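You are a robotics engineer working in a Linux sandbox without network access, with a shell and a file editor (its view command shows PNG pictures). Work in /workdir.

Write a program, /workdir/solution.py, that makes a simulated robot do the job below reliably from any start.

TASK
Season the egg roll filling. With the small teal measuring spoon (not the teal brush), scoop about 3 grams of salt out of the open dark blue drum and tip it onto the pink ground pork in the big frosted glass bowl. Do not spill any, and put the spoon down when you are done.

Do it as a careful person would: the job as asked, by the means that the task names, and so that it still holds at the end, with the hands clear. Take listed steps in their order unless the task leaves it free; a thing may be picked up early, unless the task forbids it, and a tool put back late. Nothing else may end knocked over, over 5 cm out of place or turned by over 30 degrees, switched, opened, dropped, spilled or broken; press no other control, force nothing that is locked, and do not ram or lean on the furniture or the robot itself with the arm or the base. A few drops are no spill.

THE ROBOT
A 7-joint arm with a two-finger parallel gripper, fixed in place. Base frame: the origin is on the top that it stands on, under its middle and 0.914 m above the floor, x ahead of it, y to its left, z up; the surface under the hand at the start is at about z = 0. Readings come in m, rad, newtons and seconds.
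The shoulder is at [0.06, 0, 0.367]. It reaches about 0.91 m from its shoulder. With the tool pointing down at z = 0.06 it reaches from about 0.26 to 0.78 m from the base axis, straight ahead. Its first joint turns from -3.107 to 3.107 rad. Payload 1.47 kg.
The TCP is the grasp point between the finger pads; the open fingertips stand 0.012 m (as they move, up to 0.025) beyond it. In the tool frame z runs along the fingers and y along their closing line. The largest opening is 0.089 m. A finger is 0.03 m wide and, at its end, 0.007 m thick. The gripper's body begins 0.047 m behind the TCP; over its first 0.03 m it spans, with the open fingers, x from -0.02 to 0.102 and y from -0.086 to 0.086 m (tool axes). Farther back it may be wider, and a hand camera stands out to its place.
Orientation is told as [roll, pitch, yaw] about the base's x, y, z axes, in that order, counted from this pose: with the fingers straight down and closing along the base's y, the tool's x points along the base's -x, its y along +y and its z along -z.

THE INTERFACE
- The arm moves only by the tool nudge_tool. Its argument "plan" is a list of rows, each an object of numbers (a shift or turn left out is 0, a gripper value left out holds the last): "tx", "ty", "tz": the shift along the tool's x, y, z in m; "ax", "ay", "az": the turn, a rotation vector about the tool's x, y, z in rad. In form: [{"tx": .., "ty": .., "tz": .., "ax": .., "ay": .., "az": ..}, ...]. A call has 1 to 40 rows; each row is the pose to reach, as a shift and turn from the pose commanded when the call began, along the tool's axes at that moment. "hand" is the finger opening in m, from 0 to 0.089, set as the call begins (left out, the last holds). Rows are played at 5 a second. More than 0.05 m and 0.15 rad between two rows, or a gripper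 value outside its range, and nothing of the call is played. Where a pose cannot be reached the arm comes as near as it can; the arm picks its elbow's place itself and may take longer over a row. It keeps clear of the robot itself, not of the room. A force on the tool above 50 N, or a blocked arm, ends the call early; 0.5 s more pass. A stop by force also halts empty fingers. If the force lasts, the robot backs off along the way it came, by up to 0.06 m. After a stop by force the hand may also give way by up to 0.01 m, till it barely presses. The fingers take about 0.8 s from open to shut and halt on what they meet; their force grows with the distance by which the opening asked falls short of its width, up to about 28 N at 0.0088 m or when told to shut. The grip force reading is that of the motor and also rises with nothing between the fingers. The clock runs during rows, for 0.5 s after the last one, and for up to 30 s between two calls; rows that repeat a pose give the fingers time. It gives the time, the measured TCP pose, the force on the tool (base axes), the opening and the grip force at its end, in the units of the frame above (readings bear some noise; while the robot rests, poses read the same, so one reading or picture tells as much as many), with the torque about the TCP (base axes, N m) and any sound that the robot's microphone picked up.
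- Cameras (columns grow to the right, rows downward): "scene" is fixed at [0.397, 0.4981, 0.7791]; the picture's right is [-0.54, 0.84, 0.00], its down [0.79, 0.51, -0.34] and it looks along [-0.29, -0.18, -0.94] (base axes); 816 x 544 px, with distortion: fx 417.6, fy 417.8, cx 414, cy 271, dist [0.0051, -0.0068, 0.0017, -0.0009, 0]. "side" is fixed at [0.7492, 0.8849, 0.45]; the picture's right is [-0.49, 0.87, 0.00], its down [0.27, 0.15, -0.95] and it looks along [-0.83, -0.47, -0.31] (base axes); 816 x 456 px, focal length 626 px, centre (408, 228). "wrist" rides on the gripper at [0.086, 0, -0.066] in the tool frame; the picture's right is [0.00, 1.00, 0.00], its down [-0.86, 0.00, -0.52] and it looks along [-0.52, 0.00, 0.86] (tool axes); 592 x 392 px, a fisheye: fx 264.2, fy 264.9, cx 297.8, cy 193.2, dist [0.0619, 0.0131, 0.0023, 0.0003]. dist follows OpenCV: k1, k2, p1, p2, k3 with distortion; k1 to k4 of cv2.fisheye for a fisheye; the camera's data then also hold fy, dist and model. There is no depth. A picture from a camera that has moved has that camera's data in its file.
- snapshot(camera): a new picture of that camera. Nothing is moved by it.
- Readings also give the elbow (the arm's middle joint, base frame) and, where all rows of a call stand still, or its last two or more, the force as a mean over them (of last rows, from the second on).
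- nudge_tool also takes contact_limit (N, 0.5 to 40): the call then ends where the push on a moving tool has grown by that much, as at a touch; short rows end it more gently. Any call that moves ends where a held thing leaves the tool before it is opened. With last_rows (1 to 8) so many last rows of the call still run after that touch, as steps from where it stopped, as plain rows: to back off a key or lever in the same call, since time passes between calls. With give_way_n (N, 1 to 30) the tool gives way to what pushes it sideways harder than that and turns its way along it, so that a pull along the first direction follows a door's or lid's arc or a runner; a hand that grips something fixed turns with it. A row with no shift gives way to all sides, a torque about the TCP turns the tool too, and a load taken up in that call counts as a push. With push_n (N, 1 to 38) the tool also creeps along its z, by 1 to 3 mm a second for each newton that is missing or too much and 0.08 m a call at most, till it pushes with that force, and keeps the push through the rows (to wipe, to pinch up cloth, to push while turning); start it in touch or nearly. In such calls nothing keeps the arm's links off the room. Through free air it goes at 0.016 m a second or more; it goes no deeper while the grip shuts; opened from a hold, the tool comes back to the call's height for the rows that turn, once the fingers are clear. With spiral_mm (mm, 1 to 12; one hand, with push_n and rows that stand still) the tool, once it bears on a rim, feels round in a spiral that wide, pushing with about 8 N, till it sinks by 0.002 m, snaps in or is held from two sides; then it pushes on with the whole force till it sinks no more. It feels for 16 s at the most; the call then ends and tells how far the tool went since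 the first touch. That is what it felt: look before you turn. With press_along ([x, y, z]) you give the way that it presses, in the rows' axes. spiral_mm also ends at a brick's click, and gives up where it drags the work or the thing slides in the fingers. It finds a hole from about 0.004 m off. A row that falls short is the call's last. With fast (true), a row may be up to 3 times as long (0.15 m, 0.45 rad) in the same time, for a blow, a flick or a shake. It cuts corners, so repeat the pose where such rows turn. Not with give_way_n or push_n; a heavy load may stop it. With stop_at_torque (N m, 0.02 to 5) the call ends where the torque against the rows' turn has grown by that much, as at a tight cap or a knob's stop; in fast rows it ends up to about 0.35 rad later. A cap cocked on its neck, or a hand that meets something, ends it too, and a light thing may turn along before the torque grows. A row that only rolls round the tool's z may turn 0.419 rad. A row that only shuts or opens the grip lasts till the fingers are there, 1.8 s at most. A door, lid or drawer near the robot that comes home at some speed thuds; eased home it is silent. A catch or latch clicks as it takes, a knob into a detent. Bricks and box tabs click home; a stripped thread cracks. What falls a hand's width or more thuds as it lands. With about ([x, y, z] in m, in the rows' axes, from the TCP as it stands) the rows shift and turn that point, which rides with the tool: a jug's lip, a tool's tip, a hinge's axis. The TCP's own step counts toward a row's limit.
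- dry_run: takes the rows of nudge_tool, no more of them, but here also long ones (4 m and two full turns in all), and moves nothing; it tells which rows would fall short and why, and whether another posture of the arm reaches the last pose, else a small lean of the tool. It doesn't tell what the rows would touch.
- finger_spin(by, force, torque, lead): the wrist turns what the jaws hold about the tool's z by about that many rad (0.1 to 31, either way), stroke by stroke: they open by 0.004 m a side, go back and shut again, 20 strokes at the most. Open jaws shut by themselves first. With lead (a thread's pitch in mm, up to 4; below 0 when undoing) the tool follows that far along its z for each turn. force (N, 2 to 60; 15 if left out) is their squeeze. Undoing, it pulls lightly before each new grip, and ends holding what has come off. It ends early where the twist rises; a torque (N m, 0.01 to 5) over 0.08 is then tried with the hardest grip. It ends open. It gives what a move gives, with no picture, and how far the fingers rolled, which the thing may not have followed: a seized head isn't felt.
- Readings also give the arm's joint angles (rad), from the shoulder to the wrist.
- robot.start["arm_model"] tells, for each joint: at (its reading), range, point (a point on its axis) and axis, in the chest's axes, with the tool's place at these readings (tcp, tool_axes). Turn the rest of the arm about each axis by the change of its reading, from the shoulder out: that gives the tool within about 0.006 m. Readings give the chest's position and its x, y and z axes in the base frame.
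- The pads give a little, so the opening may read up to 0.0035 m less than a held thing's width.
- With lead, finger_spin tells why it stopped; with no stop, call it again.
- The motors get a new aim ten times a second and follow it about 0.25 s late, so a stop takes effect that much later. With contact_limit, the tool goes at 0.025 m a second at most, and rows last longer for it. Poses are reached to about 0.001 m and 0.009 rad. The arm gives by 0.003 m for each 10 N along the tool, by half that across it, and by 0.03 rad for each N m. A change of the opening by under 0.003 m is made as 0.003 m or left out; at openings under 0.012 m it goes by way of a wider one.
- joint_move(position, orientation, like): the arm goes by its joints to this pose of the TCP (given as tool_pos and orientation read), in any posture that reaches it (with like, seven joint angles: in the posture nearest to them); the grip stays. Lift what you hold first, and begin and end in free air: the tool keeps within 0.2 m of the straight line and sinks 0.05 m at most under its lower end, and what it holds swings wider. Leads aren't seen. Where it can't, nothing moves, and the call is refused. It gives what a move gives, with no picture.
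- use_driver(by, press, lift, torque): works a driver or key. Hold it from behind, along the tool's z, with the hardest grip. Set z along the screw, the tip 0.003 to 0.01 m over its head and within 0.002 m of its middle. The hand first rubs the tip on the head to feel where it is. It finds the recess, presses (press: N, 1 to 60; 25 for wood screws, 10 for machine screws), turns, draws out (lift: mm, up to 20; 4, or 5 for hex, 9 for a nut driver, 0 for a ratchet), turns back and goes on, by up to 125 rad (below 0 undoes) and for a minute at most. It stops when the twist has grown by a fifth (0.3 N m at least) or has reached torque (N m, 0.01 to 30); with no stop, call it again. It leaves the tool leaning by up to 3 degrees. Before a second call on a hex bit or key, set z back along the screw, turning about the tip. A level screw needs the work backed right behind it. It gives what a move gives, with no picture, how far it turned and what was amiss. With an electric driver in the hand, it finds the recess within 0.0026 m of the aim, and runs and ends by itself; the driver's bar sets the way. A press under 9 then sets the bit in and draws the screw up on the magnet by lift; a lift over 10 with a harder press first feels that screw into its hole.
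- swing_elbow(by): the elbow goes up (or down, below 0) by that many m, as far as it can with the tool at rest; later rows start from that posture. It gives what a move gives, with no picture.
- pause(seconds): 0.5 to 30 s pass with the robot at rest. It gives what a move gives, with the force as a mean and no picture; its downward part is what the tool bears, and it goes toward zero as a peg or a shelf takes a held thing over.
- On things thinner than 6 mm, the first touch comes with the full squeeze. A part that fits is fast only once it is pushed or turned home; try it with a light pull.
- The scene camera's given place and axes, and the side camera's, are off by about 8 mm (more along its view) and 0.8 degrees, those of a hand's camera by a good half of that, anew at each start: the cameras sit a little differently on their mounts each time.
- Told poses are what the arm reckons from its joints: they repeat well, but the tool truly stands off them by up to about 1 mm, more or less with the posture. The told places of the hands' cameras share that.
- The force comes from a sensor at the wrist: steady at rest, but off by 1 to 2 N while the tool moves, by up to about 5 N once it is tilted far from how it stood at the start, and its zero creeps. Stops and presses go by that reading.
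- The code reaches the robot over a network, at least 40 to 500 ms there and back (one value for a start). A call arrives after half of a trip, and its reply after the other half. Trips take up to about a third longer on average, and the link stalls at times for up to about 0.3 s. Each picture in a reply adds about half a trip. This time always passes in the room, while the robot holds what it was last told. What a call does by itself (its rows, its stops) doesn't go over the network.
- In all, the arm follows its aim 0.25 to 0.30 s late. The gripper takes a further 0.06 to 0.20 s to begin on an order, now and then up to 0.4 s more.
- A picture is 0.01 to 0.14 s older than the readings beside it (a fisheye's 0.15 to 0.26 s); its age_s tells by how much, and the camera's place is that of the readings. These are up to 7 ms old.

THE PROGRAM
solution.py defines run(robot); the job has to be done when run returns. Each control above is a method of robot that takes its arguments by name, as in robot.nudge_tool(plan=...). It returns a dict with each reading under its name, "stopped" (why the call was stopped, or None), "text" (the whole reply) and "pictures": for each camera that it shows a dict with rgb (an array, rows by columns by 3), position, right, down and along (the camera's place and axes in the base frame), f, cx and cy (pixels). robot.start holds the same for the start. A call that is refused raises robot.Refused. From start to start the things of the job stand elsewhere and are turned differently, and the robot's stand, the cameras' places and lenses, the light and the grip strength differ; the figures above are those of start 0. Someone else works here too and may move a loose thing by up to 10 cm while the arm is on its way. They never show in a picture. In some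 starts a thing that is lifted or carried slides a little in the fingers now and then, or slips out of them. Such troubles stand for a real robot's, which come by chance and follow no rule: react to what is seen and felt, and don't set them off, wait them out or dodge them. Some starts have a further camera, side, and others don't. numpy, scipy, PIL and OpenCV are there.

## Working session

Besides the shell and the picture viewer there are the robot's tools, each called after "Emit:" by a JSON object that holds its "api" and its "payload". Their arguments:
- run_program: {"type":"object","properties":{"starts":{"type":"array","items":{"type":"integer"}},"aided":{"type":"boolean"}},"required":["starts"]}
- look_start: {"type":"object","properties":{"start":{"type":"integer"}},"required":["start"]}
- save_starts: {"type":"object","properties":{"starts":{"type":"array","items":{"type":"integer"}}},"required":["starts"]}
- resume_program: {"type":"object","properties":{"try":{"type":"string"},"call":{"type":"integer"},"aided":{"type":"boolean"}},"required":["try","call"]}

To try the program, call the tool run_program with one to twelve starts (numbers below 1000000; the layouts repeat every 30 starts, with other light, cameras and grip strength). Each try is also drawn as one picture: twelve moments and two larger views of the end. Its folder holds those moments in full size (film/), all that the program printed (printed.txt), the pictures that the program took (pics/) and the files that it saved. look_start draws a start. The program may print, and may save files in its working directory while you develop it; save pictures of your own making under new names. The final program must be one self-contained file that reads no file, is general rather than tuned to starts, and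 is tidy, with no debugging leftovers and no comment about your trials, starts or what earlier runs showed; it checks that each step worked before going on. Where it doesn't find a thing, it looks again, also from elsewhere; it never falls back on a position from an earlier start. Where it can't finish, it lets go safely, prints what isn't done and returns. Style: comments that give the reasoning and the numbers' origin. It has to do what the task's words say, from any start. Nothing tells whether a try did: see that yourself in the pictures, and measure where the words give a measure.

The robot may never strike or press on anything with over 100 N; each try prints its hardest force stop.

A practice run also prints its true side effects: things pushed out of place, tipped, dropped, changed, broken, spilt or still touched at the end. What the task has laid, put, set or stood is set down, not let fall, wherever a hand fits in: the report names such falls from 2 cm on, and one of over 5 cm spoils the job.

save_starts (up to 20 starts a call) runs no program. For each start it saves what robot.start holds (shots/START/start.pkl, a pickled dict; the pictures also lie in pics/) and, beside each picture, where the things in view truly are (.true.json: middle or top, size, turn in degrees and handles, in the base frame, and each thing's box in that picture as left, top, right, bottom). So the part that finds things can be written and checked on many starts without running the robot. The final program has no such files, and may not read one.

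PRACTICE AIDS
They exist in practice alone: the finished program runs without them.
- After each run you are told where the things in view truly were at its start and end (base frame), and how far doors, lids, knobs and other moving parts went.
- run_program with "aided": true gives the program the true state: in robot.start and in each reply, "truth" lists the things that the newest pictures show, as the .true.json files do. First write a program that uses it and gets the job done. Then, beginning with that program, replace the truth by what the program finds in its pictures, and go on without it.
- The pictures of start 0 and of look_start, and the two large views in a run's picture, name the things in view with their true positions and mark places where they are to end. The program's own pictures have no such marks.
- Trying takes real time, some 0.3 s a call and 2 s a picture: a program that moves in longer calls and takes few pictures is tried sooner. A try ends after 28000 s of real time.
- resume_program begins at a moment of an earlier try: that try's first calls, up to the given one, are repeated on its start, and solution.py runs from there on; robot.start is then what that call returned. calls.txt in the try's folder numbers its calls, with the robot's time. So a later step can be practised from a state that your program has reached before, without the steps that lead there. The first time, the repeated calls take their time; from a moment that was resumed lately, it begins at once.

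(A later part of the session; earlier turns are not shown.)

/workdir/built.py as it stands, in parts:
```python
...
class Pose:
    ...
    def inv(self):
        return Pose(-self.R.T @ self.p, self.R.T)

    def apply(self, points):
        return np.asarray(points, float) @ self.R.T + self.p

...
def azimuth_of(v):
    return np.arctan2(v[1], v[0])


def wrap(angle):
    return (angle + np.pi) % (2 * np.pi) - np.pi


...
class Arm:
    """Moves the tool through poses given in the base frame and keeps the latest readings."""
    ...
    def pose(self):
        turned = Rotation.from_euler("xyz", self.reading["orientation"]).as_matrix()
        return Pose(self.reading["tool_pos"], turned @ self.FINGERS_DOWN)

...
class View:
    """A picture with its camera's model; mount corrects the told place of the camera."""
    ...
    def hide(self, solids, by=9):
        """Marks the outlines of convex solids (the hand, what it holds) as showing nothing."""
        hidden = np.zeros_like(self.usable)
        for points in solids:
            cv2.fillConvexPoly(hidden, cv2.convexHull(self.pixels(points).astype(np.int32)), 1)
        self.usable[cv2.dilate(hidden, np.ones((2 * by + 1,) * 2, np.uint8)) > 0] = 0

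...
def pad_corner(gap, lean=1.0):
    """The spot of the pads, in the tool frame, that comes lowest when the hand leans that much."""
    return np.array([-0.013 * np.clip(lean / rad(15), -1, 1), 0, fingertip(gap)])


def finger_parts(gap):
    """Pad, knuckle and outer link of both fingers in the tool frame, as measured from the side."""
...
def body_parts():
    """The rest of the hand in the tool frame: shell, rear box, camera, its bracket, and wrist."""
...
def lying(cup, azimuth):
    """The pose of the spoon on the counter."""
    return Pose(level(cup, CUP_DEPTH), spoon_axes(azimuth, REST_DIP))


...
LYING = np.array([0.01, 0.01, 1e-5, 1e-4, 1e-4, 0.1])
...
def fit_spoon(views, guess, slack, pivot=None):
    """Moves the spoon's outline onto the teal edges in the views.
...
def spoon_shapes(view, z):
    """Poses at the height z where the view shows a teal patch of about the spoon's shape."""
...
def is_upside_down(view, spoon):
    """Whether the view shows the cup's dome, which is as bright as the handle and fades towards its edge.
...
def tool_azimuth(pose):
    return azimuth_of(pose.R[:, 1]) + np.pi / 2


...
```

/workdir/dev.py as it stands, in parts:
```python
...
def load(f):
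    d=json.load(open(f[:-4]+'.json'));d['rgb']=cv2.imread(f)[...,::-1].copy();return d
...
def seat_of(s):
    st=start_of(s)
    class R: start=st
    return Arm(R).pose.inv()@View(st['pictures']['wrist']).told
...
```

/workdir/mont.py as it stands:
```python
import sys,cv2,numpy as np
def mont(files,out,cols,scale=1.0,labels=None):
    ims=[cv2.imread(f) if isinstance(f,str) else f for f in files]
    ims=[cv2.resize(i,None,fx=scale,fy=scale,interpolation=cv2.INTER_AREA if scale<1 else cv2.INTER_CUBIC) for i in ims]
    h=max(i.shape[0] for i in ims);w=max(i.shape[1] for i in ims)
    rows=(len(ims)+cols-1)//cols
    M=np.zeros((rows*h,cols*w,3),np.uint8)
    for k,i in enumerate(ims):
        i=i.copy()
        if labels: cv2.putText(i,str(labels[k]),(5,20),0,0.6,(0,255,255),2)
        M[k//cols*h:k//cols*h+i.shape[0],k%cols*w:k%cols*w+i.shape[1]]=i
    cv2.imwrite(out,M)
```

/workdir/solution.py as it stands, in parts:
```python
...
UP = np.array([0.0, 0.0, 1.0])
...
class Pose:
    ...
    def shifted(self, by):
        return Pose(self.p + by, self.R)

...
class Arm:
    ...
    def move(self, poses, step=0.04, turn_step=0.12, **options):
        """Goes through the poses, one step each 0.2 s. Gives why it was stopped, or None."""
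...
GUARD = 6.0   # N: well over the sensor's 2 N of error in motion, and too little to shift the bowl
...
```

View /workdir/runs/061_start222/film.png

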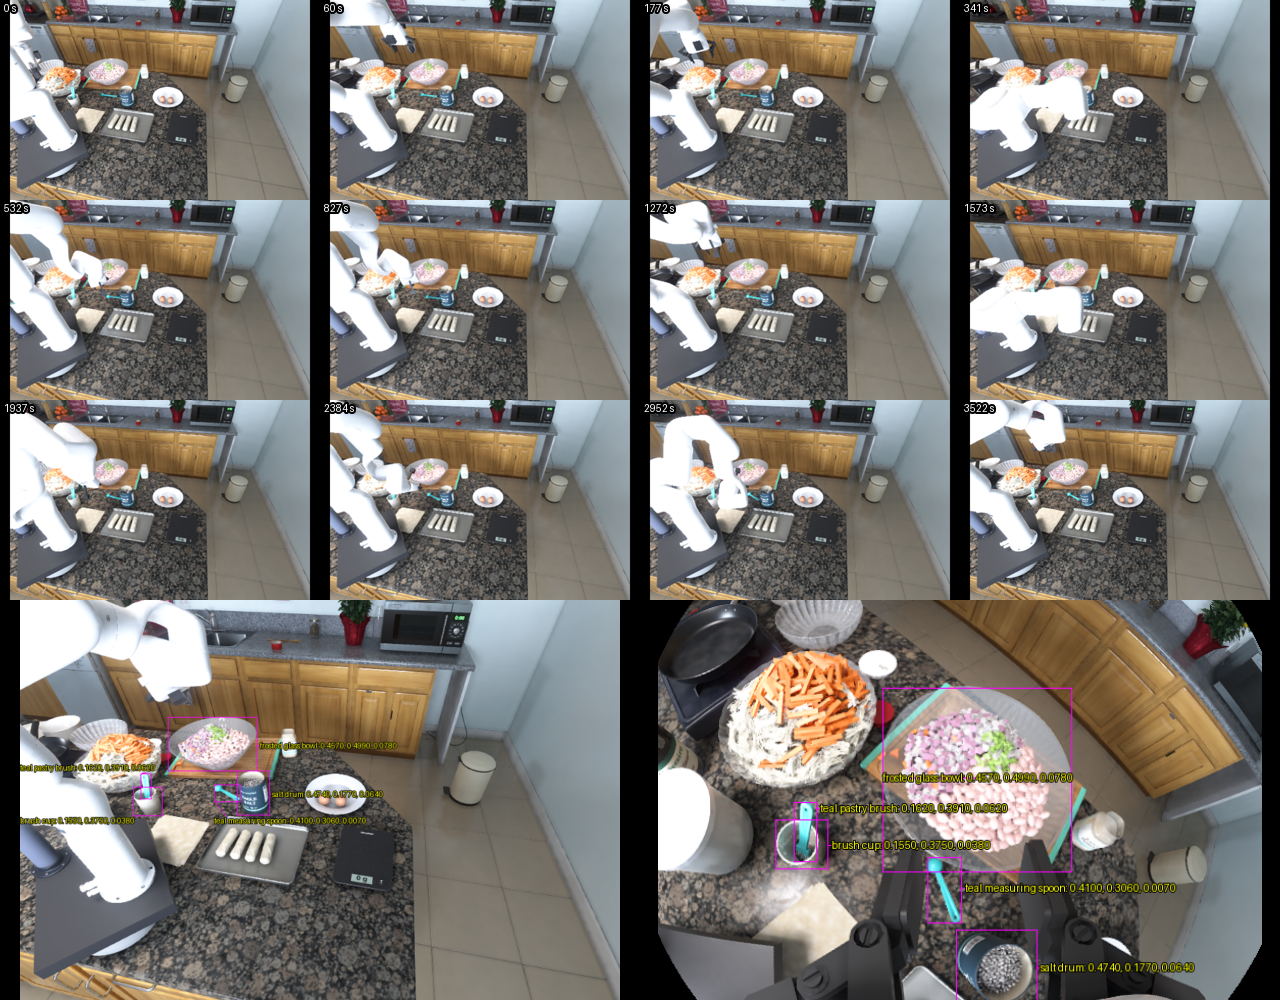

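View /workdir/runs/061_start239/film.png

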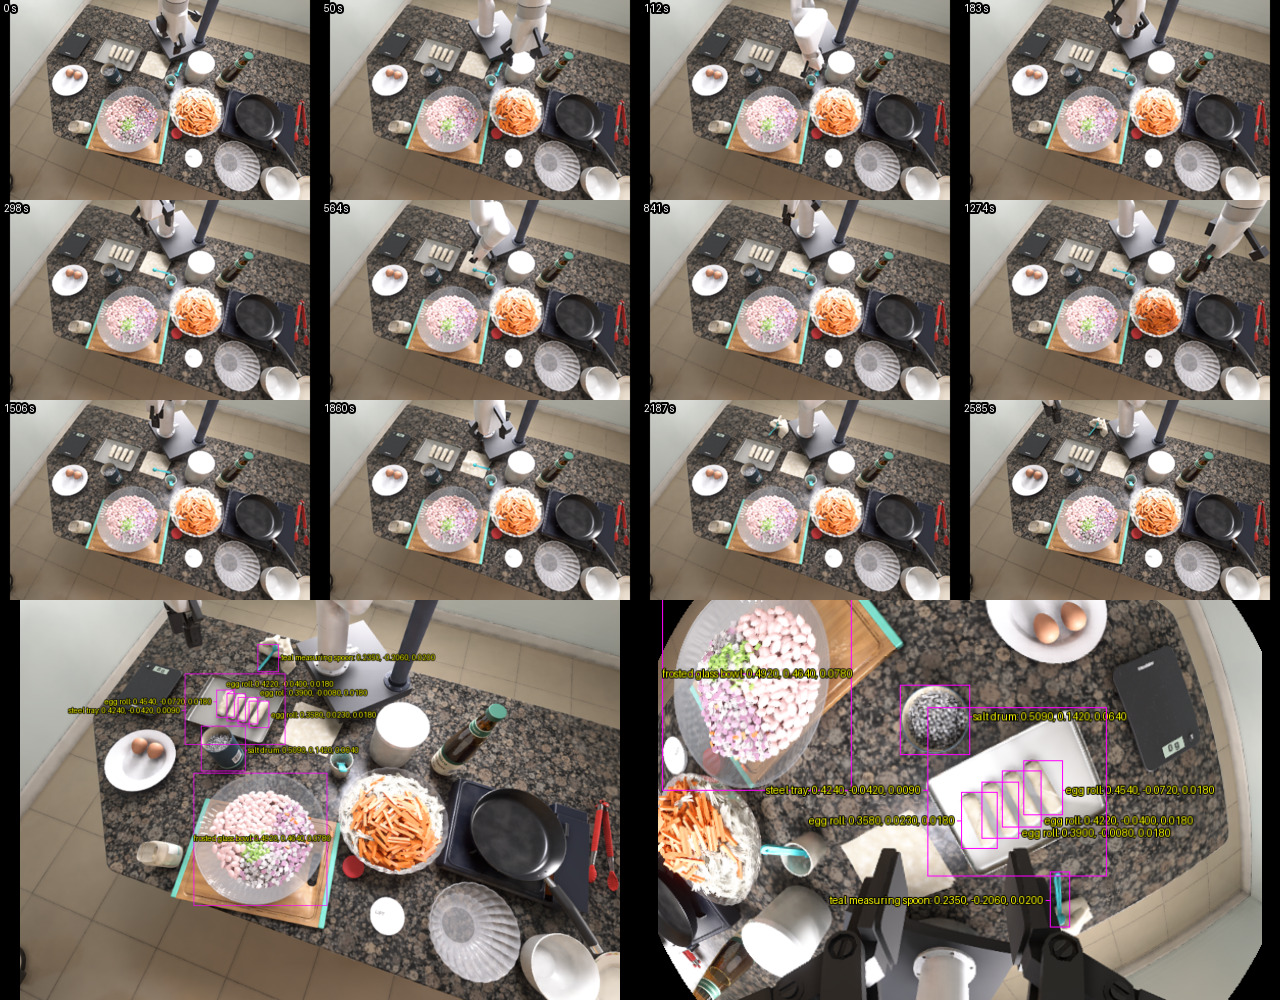

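```bash
cd /workdir && cat > z2.py <<'EOF'
from dev import *
run='runs/'+sys.argv[1];a,b=int(sys.argv[2]),int(sys.argv[3])
calls=[l.split() for l in open(run+'/calls.txt')];snaps=[(int(c[0]),float(c[1])) for c in calls if c[-1]=='snapshot']
F=sorted(glob.glob(run+'/pics/*_wrist.png'),key=lambda f:int(f.split('/')[-1].split('_')[0]))[-len(snaps):]
seat=seat_of(int(run.split('start')[-1]));ims=[];L=[];last=0
ab={'nudge_tool':'n','joint_move':'J','dry_run':'d','pause':'','snapshot':''}
for (c,t),f in zip(snaps,F):
    if a<=c<=b:
        v=View(load(f));T=v.told@seat.inv()
        lean=np.degrees(np.arccos(-T.R[2,2]))
        print(c,t,''.join(ab[x[-1]] for x in calls[last:c]),T.p.round(3),'az',round(np.degrees(wrap(tool_azimuth(T)))),'lean',round(lean))
        if T.p[2]<.3: ims.append(cv2.resize(cv2.imread(f)[100:380,160:440],(240,240)));L.append(f'c{c} t{t:.0f}')
    last=c
mont(ims[:30],'v/a.png',6,1,L[:30])
EOF
python z2.py 061_start222 40 330
```

```text
40 70.6 n [0.031 0.613 0.382] az 63 lean 17
44 90.6 nJ [-0.072  0.72   0.368] az 129 lean 32
47 93.4 n [-0.062  0.652  0.368] az 129 lean 32
50 96.1 n [-0.007  0.695  0.367] az 129 lean 32
54 119.8 nJ [-0.001  0.323  0.388] az 100 lean 11
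57 122.7 n [-0.024  0.258  0.388] az 100 lean 11
60 125.4 n [0.044 0.271 0.388] az 100 lean 11
64 148.8 nJ [-0.08   0.648  0.402] az 72 lean 1
67 151.6 n [-0.132  0.602  0.402] az 71 lean 1
70 154.4 n [-0.066  0.58   0.402] az 71 lean 1
73 178.8 J [0.202 0.302 0.385] az 95 lean 13
76 181.6 n [0.174 0.239 0.385] az 96 lean 14
79 184.3 n [0.242 0.245 0.385] az 95 lean 13
83 210.2 nJ [0.384 0.513 0.382] az 58 lean 17
86 213.2 n [0.323 0.481 0.381] az 57 lean 17
89 215.9 n [0.381 0.444 0.381] az 58 lean 17
96 255.1 nnJdn [0.337 0.29  0.16 ] az 110 lean 57
104 279.1 nnnnnn [0.308 0.28  0.159] az 110 lean 57
111 292.5 nnJdn [0.275 0.351 0.16 ] az 100 lean 56
119 316.5 nnnnnn [0.305 0.281 0.16 ] az 100 lean 56
126 329.3 nnJdn [0.275 0.351 0.16 ] az 100 lean 56
134 353.6 nnnnnn [0.266 0.322 0.159] az 100 lean 56
144 374.6 nnJJJJdn [0.269 0.362 0.164] az -110 lean 38
152 398.0 nnnnnn [0.293 0.327 0.164] az -110 lean 37
159 414.1 nnJdn [0.362 0.271 0.154] az 138 lean 0
163 422.9 nn [0.363 0.27  0.05 ] az 138 lean 0
172 439.0 nnnnnnn [0.363 0.27  0.155] az 138 lean 0
180 452.5 nnnJdn [0.377 0.257 0.158] az 145 lean 20
184 462.1 nn [0.376 0.258 0.054] az 145 lean 20
193 479.3 nnnnnnn [0.377 0.257 0.158] az 145 lean 20
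200 489.6 nnJdn [0.355 0.242 0.158] az 135 lean 10
204 499.2 nn [0.399 0.286 0.052] az 134 lean 10
213 516.5 nnnnnnn [0.356 0.243 0.158] az 135 lean 10
220 533.4 nnJdn [0.331 0.279 0.165] az -90 lean 35
228 556.7 nnnnnn [0.319 0.27  0.164] az -90 lean 35
235 573.9 nnJdn [0.324 0.271 0.165] az -160 lean 35
243 596.9 nnnnnn [0.33  0.276 0.162] az -160 lean 35
250 614.2 nnJdn [0.328 0.274 0.164] az -90 lean 35
258 638.3 nnnnnn [0.317 0.264 0.164] az -90 lean 35
265 655.6 nnJdn [0.368 0.254 0.165] az -170 lean 35
273 678.6 nnnnnn [0.332 0.277 0.161] az -170 lean 35
278 688.8 nnJ [0.321 0.27  0.381] az 46 lean 17
281 691.6 n [0.254 0.251 0.381] az 46 lean 17
284 694.4 n [0.302 0.202 0.382] az 45 lean 17
293 713.1 nnJJJdn [0.334 0.279 0.164] az -100 lean 35
301 735.3 nnnnnn [0.342 0.286 0.163] az -100 lean 35
308 752.6 nnJdn [0.37  0.257 0.164] az -170 lean 35
316 775.6 nnnnnn [0.334 0.28  0.162] az -170 lean 34
321 785.5 nnJ [0.323 0.272 0.382] az 45 lean 17
324 788.2 n [0.256 0.253 0.381] az 45 lean 17
327 791.0 n [0.305 0.204 0.381] az 45 lean 17
```

View /workdir/v/a.png

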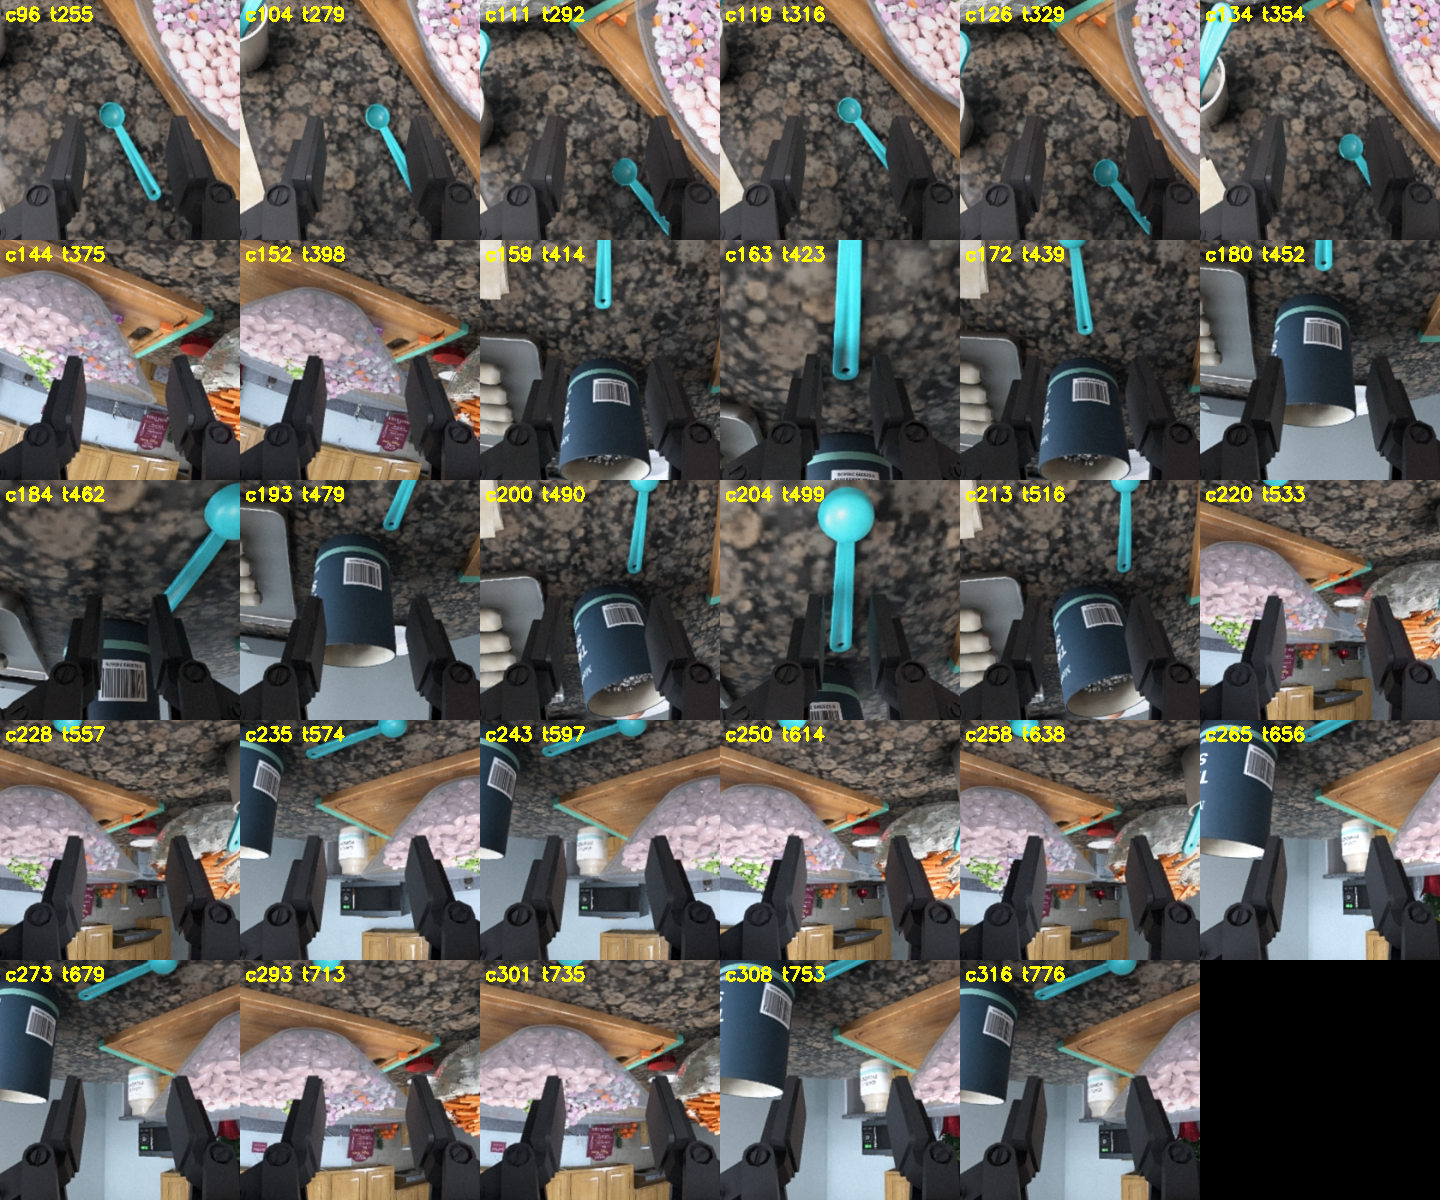

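```bash
cd /workdir && cat > z3.py <<'EOF'
from dev import *
run='runs/'+sys.argv[1];a,b=int(sys.argv[2]),int(sys.argv[3])
calls=[l.split() for l in open(run+'/calls.txt')];snaps=[(int(c[0]),float(c[1])) for c in calls if c[-1]=='snapshot']
F=sorted(glob.glob(run+'/pics/*_wrist.png'),key=lambda f:int(f.split('/')[-1].split('_')[0]))[-len(snaps):]
seat=seat_of(int(run.split('start')[-1]));last=0
ab={'nudge_tool':'n','joint_move':'J','dry_run':'d','pause':'','snapshot':''}
for (c,t),f in zip(snaps,F):
    if a<=c<=b:
        v=View(load(f));T=v.told@seat.inv();v.hide([T.apply(p) for p in finger_parts(.045)+body_parts()[:1]])
        if T.p[2]<.3:
            S=sorted(spoon_shapes(v,.01),key=lambda s:-s[0]);x=''
            if S:
                p,sh=fit_spoon([v],lying(S[0][1].p,azimuth_of(S[0][1].R[:,0])),LYING);x=f'cup {p.p.round(3)} az {np.degrees(azimuth_of(p.R[:,0])):.0f} share {sh[0]:.2f} dome {is_upside_down(v,p)}'
            print(c,t,''.join(ab[x[-1]] for x in calls[last:c]),[round(float(calls[i][1])-float(calls[i-1][1]),1) for i in range(last,c-2)],T.p.round(3),'az',round(np.degrees(wrap(tool_azimuth(T)))),'lean',round(np.degrees(np.arccos(-T.R[2,2]))),x)
    last=c
EOF
python z3.py 061_start222 90 215; ls -d runs/*start{102,162,192,132,12,42,72} 2>/dev/null; echo; python z3.py 058_start192 30 110; echo; python z3.py 050_start162 30 110; cat runs/058_start192/printed.txt | cut -c1-200 | head -40
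```

```text
96 255.1 nnJdn [28.7, 3.8, 2.8, 0.2, 2.2] [0.337 0.29  0.16 ] az 110 lean 57 cup [0.347 0.363 0.015] az 140 share 1.00 dome False
104 279.1 nnnnnn [2.5, 5.6, 3.7, 5.8, 2.6, 2.4] [0.308 0.28  0.159] az 110 lean 57 cup [0.609 0.307 0.015] az -131 share 0.68 dome False
111 292.5 nnJdn [2.0, 5.6, 1.9, 0.3, 2.2] [0.275 0.351 0.16 ] az 100 lean 56 cup [0.137 0.472 0.014] az 97 share 0.41 dome True
119 316.5 nnnnnn [2.6, 5.5, 3.7, 5.8, 2.6, 2.4] [0.305 0.281 0.16 ] az 100 lean 56 cup [0.608 0.302 0.014] az -130 share 0.64 dome False
126 329.3 nnJdn [2.0, 5.2, 1.8, 0.2, 2.2] [0.275 0.351 0.16 ] az 100 lean 56 cup [0.137 0.471 0.014] az 97 share 0.42 dome True
134 353.6 nnnnnn [2.5, 5.7, 3.7, 5.8, 2.7, 2.4] [0.266 0.322 0.159] az 100 lean 56 cup [0.147 0.475 0.014] az 92 share 0.39 dome True
144 374.6 nnJJJJdn [2.2, 5.7, 3.3, 2.3, 2.0, 1.6, 0.2, 2.2] [0.269 0.362 0.164] az -110 lean 38 cup [0.333 0.368 0.015] az 136 share 0.63 dome False
152 398.0 nnnnnn [2.7, 5.6, 3.8, 4.6, 2.8, 2.5] [0.293 0.327 0.164] az -110 lean 37 cup [0.295 0.335 0.014] az 138 share 0.68 dome False
159 414.1 nnJdn [2.2, 4.1, 5.9, 0.2, 2.2] [0.362 0.271 0.154] az 138 lean 0 cup [0.304 0.333 0.014] az 137 share 0.93 dome False
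163 422.9 nn [2.3, 5.0] [0.363 0.27  0.05 ] az 138 lean 0 cup [0.304 0.334 0.014] az 138 share 0.73 dome False
172 439.0 nnnnnnn [1.1, 3.8, 1.0, 2.1, 2.7, 1.6, 2.3] [0.363 0.27  0.155] az 138 lean 0 cup [0.323 0.303 0.015] az 145 share 0.77 dome True
180 452.5 nnnJdn [2.1, 1.8, 3.5, 2.2, 0.2, 2.2] [0.377 0.257 0.158] az 145 lean 20 cup [0.612 0.308 0.014] az -134 share 0.66 dome False
184 462.1 nn [2.4, 5.8] [0.376 0.258 0.054] az 145 lean 20 cup [0.367 0.33  0.015] az 137 share 0.48 dome True
193 479.3 nnnnnnn [1.4, 3.9, 1.1, 2.2, 2.2, 2.7, 2.2] [0.377 0.257 0.158] az 145 lean 20 cup [0.374 0.329 0.015] az 135 share 0.82 dome True
200 489.6 nnJdn [2.0, 3.1, 1.4, 0.2, 2.2] [0.355 0.242 0.158] az 135 lean 10 cup [0.375 0.326 0.015] az 135 share 0.92 dome True
204 499.2 nn [2.4, 5.6] [0.399 0.286 0.052] az 134 lean 10 cup [0.375 0.329 0.015] az 133 share 0.59 dome True
213 516.5 nnnnnnn [1.4, 3.8, 1.1, 2.1, 2.2, 3.0, 2.2] [0.356 0.243 0.158] az 135 lean 10 cup [0.376 0.328 0.015] az 141 share 0.80 dome True
runs/025_start102
runs/026_start102
runs/027_start102
runs/028_start102
runs/029_start102
runs/030_start102
runs/031_start102
runs/032_start102
runs/050_start162
runs/058_start192

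47 120.1 nnJdn [25.7, 4.5, 3.9, 0.5, 2.5] [0.337 0.289 0.16 ] az 110 lean 56 cup [0.334 0.357 0.014] az 141 share 0.94 dome False
55 147.2 nnnnnn [3.0, 5.9, 4.1, 6.1, 3.3, 2.7] [0.309 0.279 0.157] az 110 lean 55 cup [0.32  0.319 0.015] az 144 share 0.95 dome False
62 160.4 nnJdn [2.5, 3.6, 2.0, 0.5, 2.6] [0.365 0.23  0.158] az 144 lean 10 cup [0.326 0.316 0.014] az 145 share 1.00 dome False
66 170.8 nn [2.6, 5.9] [0.364 0.292 0.053] az 144 lean 10 cup [0.326 0.316 0.015] az 145 share 1.00 dome False
80 213.2 nnnnndnnnnnn [1.6, 4.1, 1.5, 2.5, 4.2, 4.2, 5.1, 5.3, 4.1, 2.3, 3.0, 2.5] [0.661 0.263 0.159] az 85 lean 10 cup [0.661 0.311 0.015] az 85 share 0.93 dome False
87 226.3 nnJdn [2.4, 3.5, 2.2, 0.5, 2.5] [0.66  0.217 0.158] az 86 lean 45 cup [0.661 0.31  0.014] az 85 share 1.00 dome False
91 236.6 nn [2.8, 5.3] [0.661 0.217 0.054] az 86 lean 45 cup [0.661 0.31  0.014] az 85 share 0.99 dome False
98 251.1 nnnnn [1.5, 4.1, 1.3, 2.5, 3.1] [0.661 0.217 0.158] az 86 lean 45 
102 260.8 dn [3.6, 3.9] [0.516 0.095 0.187] az 121 lean 40 cup [0.674 0.411 0.016] az 54 share 0.46 dome False
106 277.7 nn [9.3, 5.5] [0.518 0.094 0.187] az 121 lean 40 cup [0.614 0.331 0.013] az -127 share 0.45 dome False
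110 294.6 nn [9.3, 5.5] [0.519 0.092 0.188] az 121 lean 40 cup [0.669 0.405 0.015] az 54 share 0.46 dome False

47 104.4 nnJdn [23.6, 3.5, 3.5, 0.3, 2.3] [0.336 0.286 0.16 ] az 110 lean 56 cup [0.344 0.367 0.014] az 140 share 1.00 dome False
55 129.3 nnnnnn [2.6, 5.8, 3.8, 6.0, 2.8, 2.2] [0.307 0.278 0.159] az 110 lean 56 cup [0.326 0.32  0.014] az 144 share 1.00 dome False
62 142.0 nnJdn [2.2, 3.4, 2.0, 0.3, 3.1] [0.359 0.227 0.159] az 145 lean 20 cup [0.325 0.32  0.014] az 144 share 0.98 dome False
66 152.7 nn [3.3, 5.7] [0.36  0.288 0.054] az 144 lean 20 cup [0.325 0.321 0.015] az 144 share 0.90 dome False
80 192.4 nnnnndnnnnnn [1.2, 4.0, 1.1, 2.2, 3.1, 5.9, 4.3, 5.0, 3.9, 2.2, 2.8, 2.3] [0.561 0.106 0.16 ] az 85 lean 20 cup [0.571 0.151 0.014] az 84 share 1.00 dome False
87 203.6 nnJdn [2.1, 2.9, 1.7, 0.5, 2.3] [0.555 0.054 0.159] az 84 lean 45 cup [0.571 0.151 0.014] az 84 share 0.99 dome False
91 212.5 nn [2.2, 5.1] [0.555 0.055 0.053] az 84 lean 45 cup [0.571 0.151 0.014] az 84 share 0.93 dome False
98 225.2 nnnnn [1.3, 3.7, 1.0, 2.3, 2.8] [0.554 0.054 0.157] az 84 lean 45 cup [0.611 0.322 0.015] az -127 share 0.44 dome False
102 233.6 dn [3.2, 3.6] [0.517 0.093 0.187] az 121 lean 40 cup [0.609 0.323 0.015] az -128 share 0.45 dome False
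106 249.8 nn [9.2, 5.4] [0.519 0.091 0.186] az 121 lean 41 cup [0.619 0.337 0.014] az -127 share 0.45 dome False
110 257.6 dn [1.8, 4.3] [0.439 0.336 0.204] az 81 lean 41 cup [0.047 0.455 0.014] az 135 share 0.44 dome False
80 surve ; 107 begin ; 107 begin ; 118 begin 0.07 sw [0.31,0.29]; 139 slide ; 150 find_ [0.329, 0.326]; 150 begin ; 158 begin -0.07 sw [0.05,0.0,0.0,-0.17]; 185 pick True; 194 begin 0.52 tr [0.67,0.31
```

```bash
cd /workdir && sed -n 94,105p runs/061_start222/calls.txt | tr '\n' ';'; cat > x.py <<'EOF'

def run(robot):
    arm=Arm(robot)
    def show(t):
        r=robot.pause(seconds=0.5);arm.reading=r
        robot.snapshot(camera="wrist");print(t,np.round(arm.pose.apply(pad_corner(0.0)),4),r['contact_force'],r['finger_gap'])
    print(robot.start['text'][:900])
    show('touch')
EOF
cat mk.py; cat rs.py; cat tr.py
```

```text
94 253.6 s nudge_tool;95 254.8 s pause;96 255.1 s snapshot;97 257.6 s nudge_tool;98 263.2 s nudge_tool;99 266.9 s nudge_tool;100 272.7 s nudge_tool;101 275.3 s nudge_tool;102 277.7 s nudge_tool;103 278.9 s pause;104 279.1 s snapshot;105 281.1 s nudge_tool;import sys,glob
S=''.join(open(f).read() for f in sorted(glob.glob('/workdir/src/[a-z]_*.py')))
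for f in sys.argv[1:]: S+='\n\n'+open(f).read()
compile(S,'s','exec');open('/workdir/solution.py','w').write(S)
"""helpers for resumed tests: job=resume(robot,run) rebuilds the Job from the run's survey"""
import sys;sys.path.insert(0,'/workdir')

from dev import *
exec(open('/workdir/tr.py').read().split('_run=run')[0]);exec('def _wg'+open('/workdir/tr.py').read().split('def _wg')[1])
def resume(robot,run,grasp=None,n=None):
    job=replay('/workdir/runs/'+run,n)
    robot.start={**job.robot.start,**robot.pause(seconds=.5)}
    job.robot,job.arm=robot,Arm(robot)
    job.choices=job.work_grasps()
    if grasp:
        flat=lying(np.zeros(2),0);job.hold=grasp_pose(flat,Grasp(grasp[0],0,rad(grasp[1]),0)).inv()@flat
        job.check_spoon_in_hand()
    return job
def trace(cls,name):
    f=getattr(cls,name)
    def g(self,*a,**k):
        try: r=f(self,*a,**k)
        except Trouble as e:
            if not isinstance(e,Lost): print(f"{self.arm.reading['t']:.0f} {name}!",end='; ')
            raise
        x=r
        if isinstance(r,Plan):
            n=r.task.note
            if isinstance(n,tuple) and isinstance(n[1],Pose): n=[n[0],*n[1].p[:2]]
            x=f"{r.merit:.2f} {'sw' if r.lead is None else 'tr'} {'' if n is None else np.round(n.p[:2] if isinstance(n,Pose) else n,2).tolist()}".replace(', ',',')
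        elif name=='find_spoon_again': x=np.round(self.spoon.p[:2],3).tolist()
        elif isinstance(r,(float,np.ndarray)): x=round(float(np.linalg.norm(r) if name=='follow' else r)*1000)
        if (r is False and name=='renew_grasp') or (name=='follow' and x<4) or (name=='touch_down' and abs(x)<2): return r
        print(f"{self.arm.reading['t']:.0f} {name[:5]} {'' if x is None else x}",end='; ')
        return r
    setattr(cls,name,g)
for n in ('survey','begin','pick','slide','put_down','touch_down','follow','turn_over','renew_grasp','find_spoon_again'): trace(Job,n)
_run=run
class Spy:
    def __init__(s,r): s.r=r
    def __getattr__(s,n):
        f=getattr(s.r,n)
        if n not in ('nudge_tool','joint_move'): return f
        def g(**k):
            r=f(**k)
            if r['stopped'] and k.get('contact_limit')!=3 or 'short by' in r['text'] or '50 N' in r['text']:
                print(f"[{r['t']:.0f} {n} z{r['tool_pos'][2]:.3f} {str(r['stopped'])[:50]} {r['text'][r['text'].find('short by')-45:][:80] if 'short by' in r['text'] else ''}]",end=' ')
            return r
        return g
def run(robot): _run(Spy(robot))
def _wg(self):
    r=_w(self);print(f"w{self.dug*1000:.1f}={r:.2f}",end='; ');return r
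_w=Job.weigh;Job.weigh=_wg
def _ck(self):
    h=self.hold;_c(self);d=h.inv().apply(self.hold.p)
    if np.linalg.norm(d)>.004: print(f"{self.arm.reading['t']:.0f} moved {d[0]*1e3:.0f},{d[2]*1e3:.0f}",end='; ')
_c=Job.check_spoon_in_hand;Job.check_spoon_in_hand=_ck
```

```bash
cd /workdir && cat > x.py <<'EOF'

def run(robot):
    st=robot.start
    print(st['text'][:700])
    import pickle
    robot.start={**pickle.load(open('/workdir/shots/12/start.pkl','rb')),**st}
    arm=Arm(robot)
    def show(t):
        r=robot.pause(seconds=0.5);arm.reading=r
        robot.snapshot(camera="wrist");print(t,np.round(arm.pose.apply(pad_corner(0.0)),4),r['contact_force'],r['finger_gap'],np.round(arm.pose.R,2).tolist())
    show('touch')
    inside=arm.pose
    print(arm.move([inside]*6+[inside.shifted([-.019,-.046,0])],step=0.004,contact_limit=2.5*GUARD,push_n=5,press_along=(-inside.R[2]).tolist()),arm.reading['text'][:600])
    show('drawn')
    arm.move([arm.pose.shifted(.04*UP)],step=.01);show('up')
EOF
python mk.py x.py
```

```text
(no output)
```

Emit:
{"api": "resume_program", "payload": {"try": "runs/061_start222", "call": 99, "aided": false}}

```text
start 222: the program ran to its end; ended at 278 s after 8 calls; force stops 0; side effects: none; picture: runs/062_start222/film.png
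truly, at the start (base frame, m): teal measuring spoon middle [0.381, 0.333, 0.003], turned -39.0 degrees; salt drum middle [0.474, 0.177, 0.064], turned -45.0 degrees; frosted glass bowl middle [0.457, 0.499, 0.078], turned -45.0 degrees; cornstarch lid middle [-0.034, 0.383, 0.148], turned -45.0 degrees; cornstarch canister middle [-0.034, 0.383, 0.076], turned -45.0 degrees; teal pastry brush middle [0.162, 0.391, 0.062], turned 64.0 degrees; brush cup middle [0.155, 0.375, 0.038], turned -45.0 degrees; oyster sauce bottle middle [-0.16, 0.513, 0.147], turned 67.0 degrees; big fluted bowl middle [0.116, 0.607, 0.054], turned -45.0 degrees; egg roll wrapper middle [0.177, 0.19, 0.005], its own corners [[0.049, 0.201, 0.003], [0.163, 0.065, 0.005], [0.301, 0.179, 0.005], [0.186, 0.315, 0.004]], 100% lying open; egg roll wrapper middle [0.174, 0.19, 0.003], its own corners [[0.046, 0.197, 0.002], [0.165, 0.064, 0.002], [0.298, 0.183, 0.003], [0.179, 0.316, 0.002]], 100% lying open; egg roll wrapper middle [0.175, 0.185, 0.004], its own corners [[0.048, 0.176, 0.004], [0.182, 0.059, 0.004], [0.3, 0.193, 0.004], [0.165, 0.31, 0.004]], 100% lying open; egg roll wrapper middle [0.179, 0.187, 0.002], its own corners [[0.051, 0.182, 0.002], [0.181, 0.061, 0.001], [0.303, 0.191, 0.002], [0.173, 0.312, 0.002]], 100% lying open; carrot piece middle [0.31, 0.573, 0.023], turned -25.0 degrees; garlic powder lid middle [0.265, 0.675, 0.008], turned -45.0 degrees; onion piece middle [0.386, 0.559, 0.022], turned -15.0 degrees
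truly, at the end (base frame, m): teal measuring spoon middle [0.382, 0.334, 0.003], turned -39.0 degrees; salt drum middle [0.474, 0.177, 0.064], turned -45.0 degrees; frosted glass bowl middle [0.457, 0.499, 0.078], turned -45.0 degrees; teal pastry brush middle [0.162, 0.391, 0.062], turned 64.0 degrees; brush cup middle [0.155, 0.375, 0.038], turned -45.0 degrees; egg roll wrapper middle [0.177, 0.19, 0.005], its own corners [[0.049, 0.201, 0.003], [0.163, 0.065, 0.005], [0.301, 0.179, 0.005], [0.186, 0.315, 0.004]], 100% lying open; egg roll wrapper middle [0.179, 0.187, 0.002], its own corners [[0.051, 0.182, 0.002], [0.181, 0.061, 0.001], [0.303, 0.191, 0.002], [0.173, 0.312, 0.002]], 100% lying open; egg roll wrapper middle [0.174, 0.19, 0.003], its own corners [[0.046, 0.197, 0.002], [0.165, 0.064, 0.002], [0.298, 0.183, 0.003], [0.179, 0.316, 0.002]], 100% lying open; egg roll wrapper middle [0.175, 0.185, 0.004], its own corners [[0.048, 0.176, 0.004], [0.182, 0.059, 0.004], [0.3, 0.193, 0.004], [0.165, 0.31, 0.004]], 100% lying open; egg roll middle [0.323, 0.059, 0.018], turned 42.0 degrees; carrot piece middle [0.281, 0.563, 0.02], turned 55.0 degrees; carrot piece middle [0.31, 0.573, 0.023], turned -25.0 degrees; egg roll middle [0.355, 0.027, 0.018], turned 45.0 degrees; cutting board middle [0.503, 0.535, 0.008], turned -36.0 degrees; egg roll middle [0.387, -0.005, 0.018], turned 48.0 degrees; steel tray middle [0.389, -0.007, 0.009], turned -45.0 degrees
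truly, parts that move: gas can cover turns from 0 (shut) to 100 (open) degrees: -0 at the start, -0 to -0 on the way, -0 at the end
t: 266.9
tool_pos: [0.3411, 0.3489, 0.0313]
orientation: [0.433, 0.915, -0.871]
contact_force: [-1.1, 0.5, 7.0]
ft_torque: [-0.81, -0.21, -0.12]
finger_gap: 0.0
grasp_force: 22.5
joint angles: [2.517, -1.381, -2.171, 2.459, 0.216, -0.129, -2.396]
elbow: [0.3229, -0.137, 0.3931]
joints allow a turn about the tool's z of: [6.283, -1.92]
chest position: [0.0, 0.0001, 0.367]
chest axes: [[1.0, 0.0, 0.0], [0.0, 1.0, 0.0], [0.0, 0.0, 1.0]]
stopped in row 15: the force on the tool changed by as much as was asked; the commanded pose now lies on the row's line, as far along as the tool got
touch [0.3423 0.3645 0.0064] [-0.9, 0.6, 6.6] 0.0 [[-0.39, 0.91, -0.14], [0.47, 0.33, 0.82], [0.79, 0.26, -0.55]]
None t: 273.1
tool_pos: [0.3217, 0.302, 0.036]
orientation: [0.433, 0.915, -0.871]
contact_force: [-1.1, 0.8, 6.1]
ft_torque: [-0.8, -0.21, -0.13]
finger_gap: 0.0
grasp_force: 22.7
joint angles: [2.354, -1.325, -2.204, 2.588, 0.173, -0.098, -2.435]
elbow: [0.2961, -0.1768, 0.408]
joints allow a turn about the tool's z of: [6.283, -1.92]
chest position: [0.0, 0.0001, 0.367]
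chest axes: [[1.0, 0.0, 0.0], [0.0, 1.0, 0.0], [0.0, 0.0, 1.0]]
drawn [0.3232 0.3176 0.0111] [-1.1, 0.7, 6.2] 0.0 [[-0.39, 0.91, -0.14], [0.47, 0.33, 0.82], [0.79, 0.26, -0.55]]
up [0.3228 0.3177 0.0511] [-1.1, 0.6, 5.9] 0.0 [[-0.4, 0.91, -0.14], [0.47, 0.33, 0.82], [0.79, 0.26, -0.56]]
```

```bash
cd /workdir; python z2.py 061_start239 40 800 | awk '{ if ($0 ~ /0\.(0|1)[0-9]* *\]/) print }' | cut -c1-90 | head -70
```

```text
51 113.7 nnJdJdJdn [0.153 0.327 0.161] az 28 lean 17
55 123.6 nn [0.112 0.285 0.057] az 28 lean 17
65 148.2 nnnnndnn [0.227 0.32  0.194] az -13 lean 17
198 542.2 nnJdn [0.235 0.197 0.158] az 138 lean 30
206 561.7 nnnnnn [0.236 0.198 0.158] az 138 lean 30
213 604.0 nnJdn [0.291 0.195 0.158] az -42 lean 30
221 623.5 nnnnnn [0.292 0.194 0.157] az -43 lean 30
228 663.6 nnJdn [0.293 0.193 0.157] az -42 lean 20
232 673.7 nn [0.234 0.194 0.052] az -42 lean 20
238 685.6 nnnn [0.294 0.192 0.156] az -42 lean 20
245 728.0 nnJdn [0.238 0.193 0.158] az 153 lean 30
253 746.9 nnnnnn [0.238 0.192 0.158] az 153 lean 30
260 784.5 nnJdn [0.238 0.192 0.156] az 137 lean 10
264 794.0 nn [0.238 0.195 0.051] az 137 lean 10
270 805.8 nnnn [0.238 0.194 0.155] az 137 lean 10
277 847.2 nnJdn [0.237 0.197 0.153] az 108 lean 0
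281 856.5 nn [0.236 0.197 0.049] az 108 lean 0
287 868.1 nnnn [0.236 0.196 0.153] az 108 lean 0
294 909.0 nnJdn [0.235 0.131 0.157] az -43 lean 20
298 919.1 nn [0.237 0.191 0.052] az -43 lean 20
304 930.9 nnnn [0.237 0.131 0.157] az -43 lean 20
311 974.4 nnJdn [0.241 0.19  0.159] az 122 lean 40
315 983.8 nn [0.24  0.189 0.053] az 122 lean 40
321 995.6 nnnn [0.239 0.19  0.157] az 122 lean 40
328 1035.9 nnJdn [0.235 0.19  0.156] az -43 lean 10
332 1045.2 nn [0.236 0.19  0.051] az -43 lean 10
338 1056.8 nnnn [0.235 0.191 0.155] az -43 lean 10
345 1094.6 nnJdn [0.234 0.192 0.158] az -27 lean 30
353 1113.5 nnnnnn [0.234 0.19  0.157] az -27 lean 30
473 1462.0 nnJdn [0.209 0.215 0.155] az -42 lean 0
477 1471.9 nn [0.21  0.215 0.05 ] az -42 lean 0
483 1483.2 nnnn [0.21  0.215 0.155] az -42 lean 1
490 1515.6 nnJdn [0.288 0.15  0.164] az 142 lean 51
494 1525.6 nn [0.246 0.193 0.058] az 142 lean 51
503 1543.9 nnnnnnn [0.288 0.149 0.164] az 142 lean 51
510 1578.3 nnJdn [0.237 0.193 0.158] az 139 lean 20
514 1587.8 nn [0.235 0.193 0.053] az 139 lean 20
523 1605.8 nnnnnnn [0.236 0.192 0.158] az 139 lean 20
530 1621.3 nnJdn [0.228 0.204 0.163] az 137 lean 22
534 1631.0 nn [0.227 0.205 0.058] az 137 lean 22
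543 1649.8 nnnnnnn [0.227 0.204 0.163] az 137 lean 22
550 1683.5 nnJdn [0.238 0.183 0.16 ] az -19 lean 12
554 1692.8 nn [0.237 0.183 0.055] az -19 lean 12
563 1710.5 nnnnnnn [0.236 0.184 0.16 ] az -19 lean 12
570 1733.2 nnJdn [0.24  0.178 0.161] az -7 lean 21
574 1742.6 nn [0.239 0.179 0.056] az -7 lean 21
583 1760.4 nnnnnnn [0.24  0.179 0.161] az -7 lean 21
693 2082.1 nnJdn [0.215 0.162 0.157] az -12 lean 30
705 2125.9 nnnnnnndnn [ 0.195 -0.217  0.158] az -102 lean 30
753 2204.5 nnnJdn [ 0.269 -0.183  0.159] az -155 lean 45
757 2214.4 nn [ 0.271 -0.183  0.054] az -155 lean 45
764 2228.5 nnnnn [ 0.271 -0.183  0.158] az -155 lean 45
```

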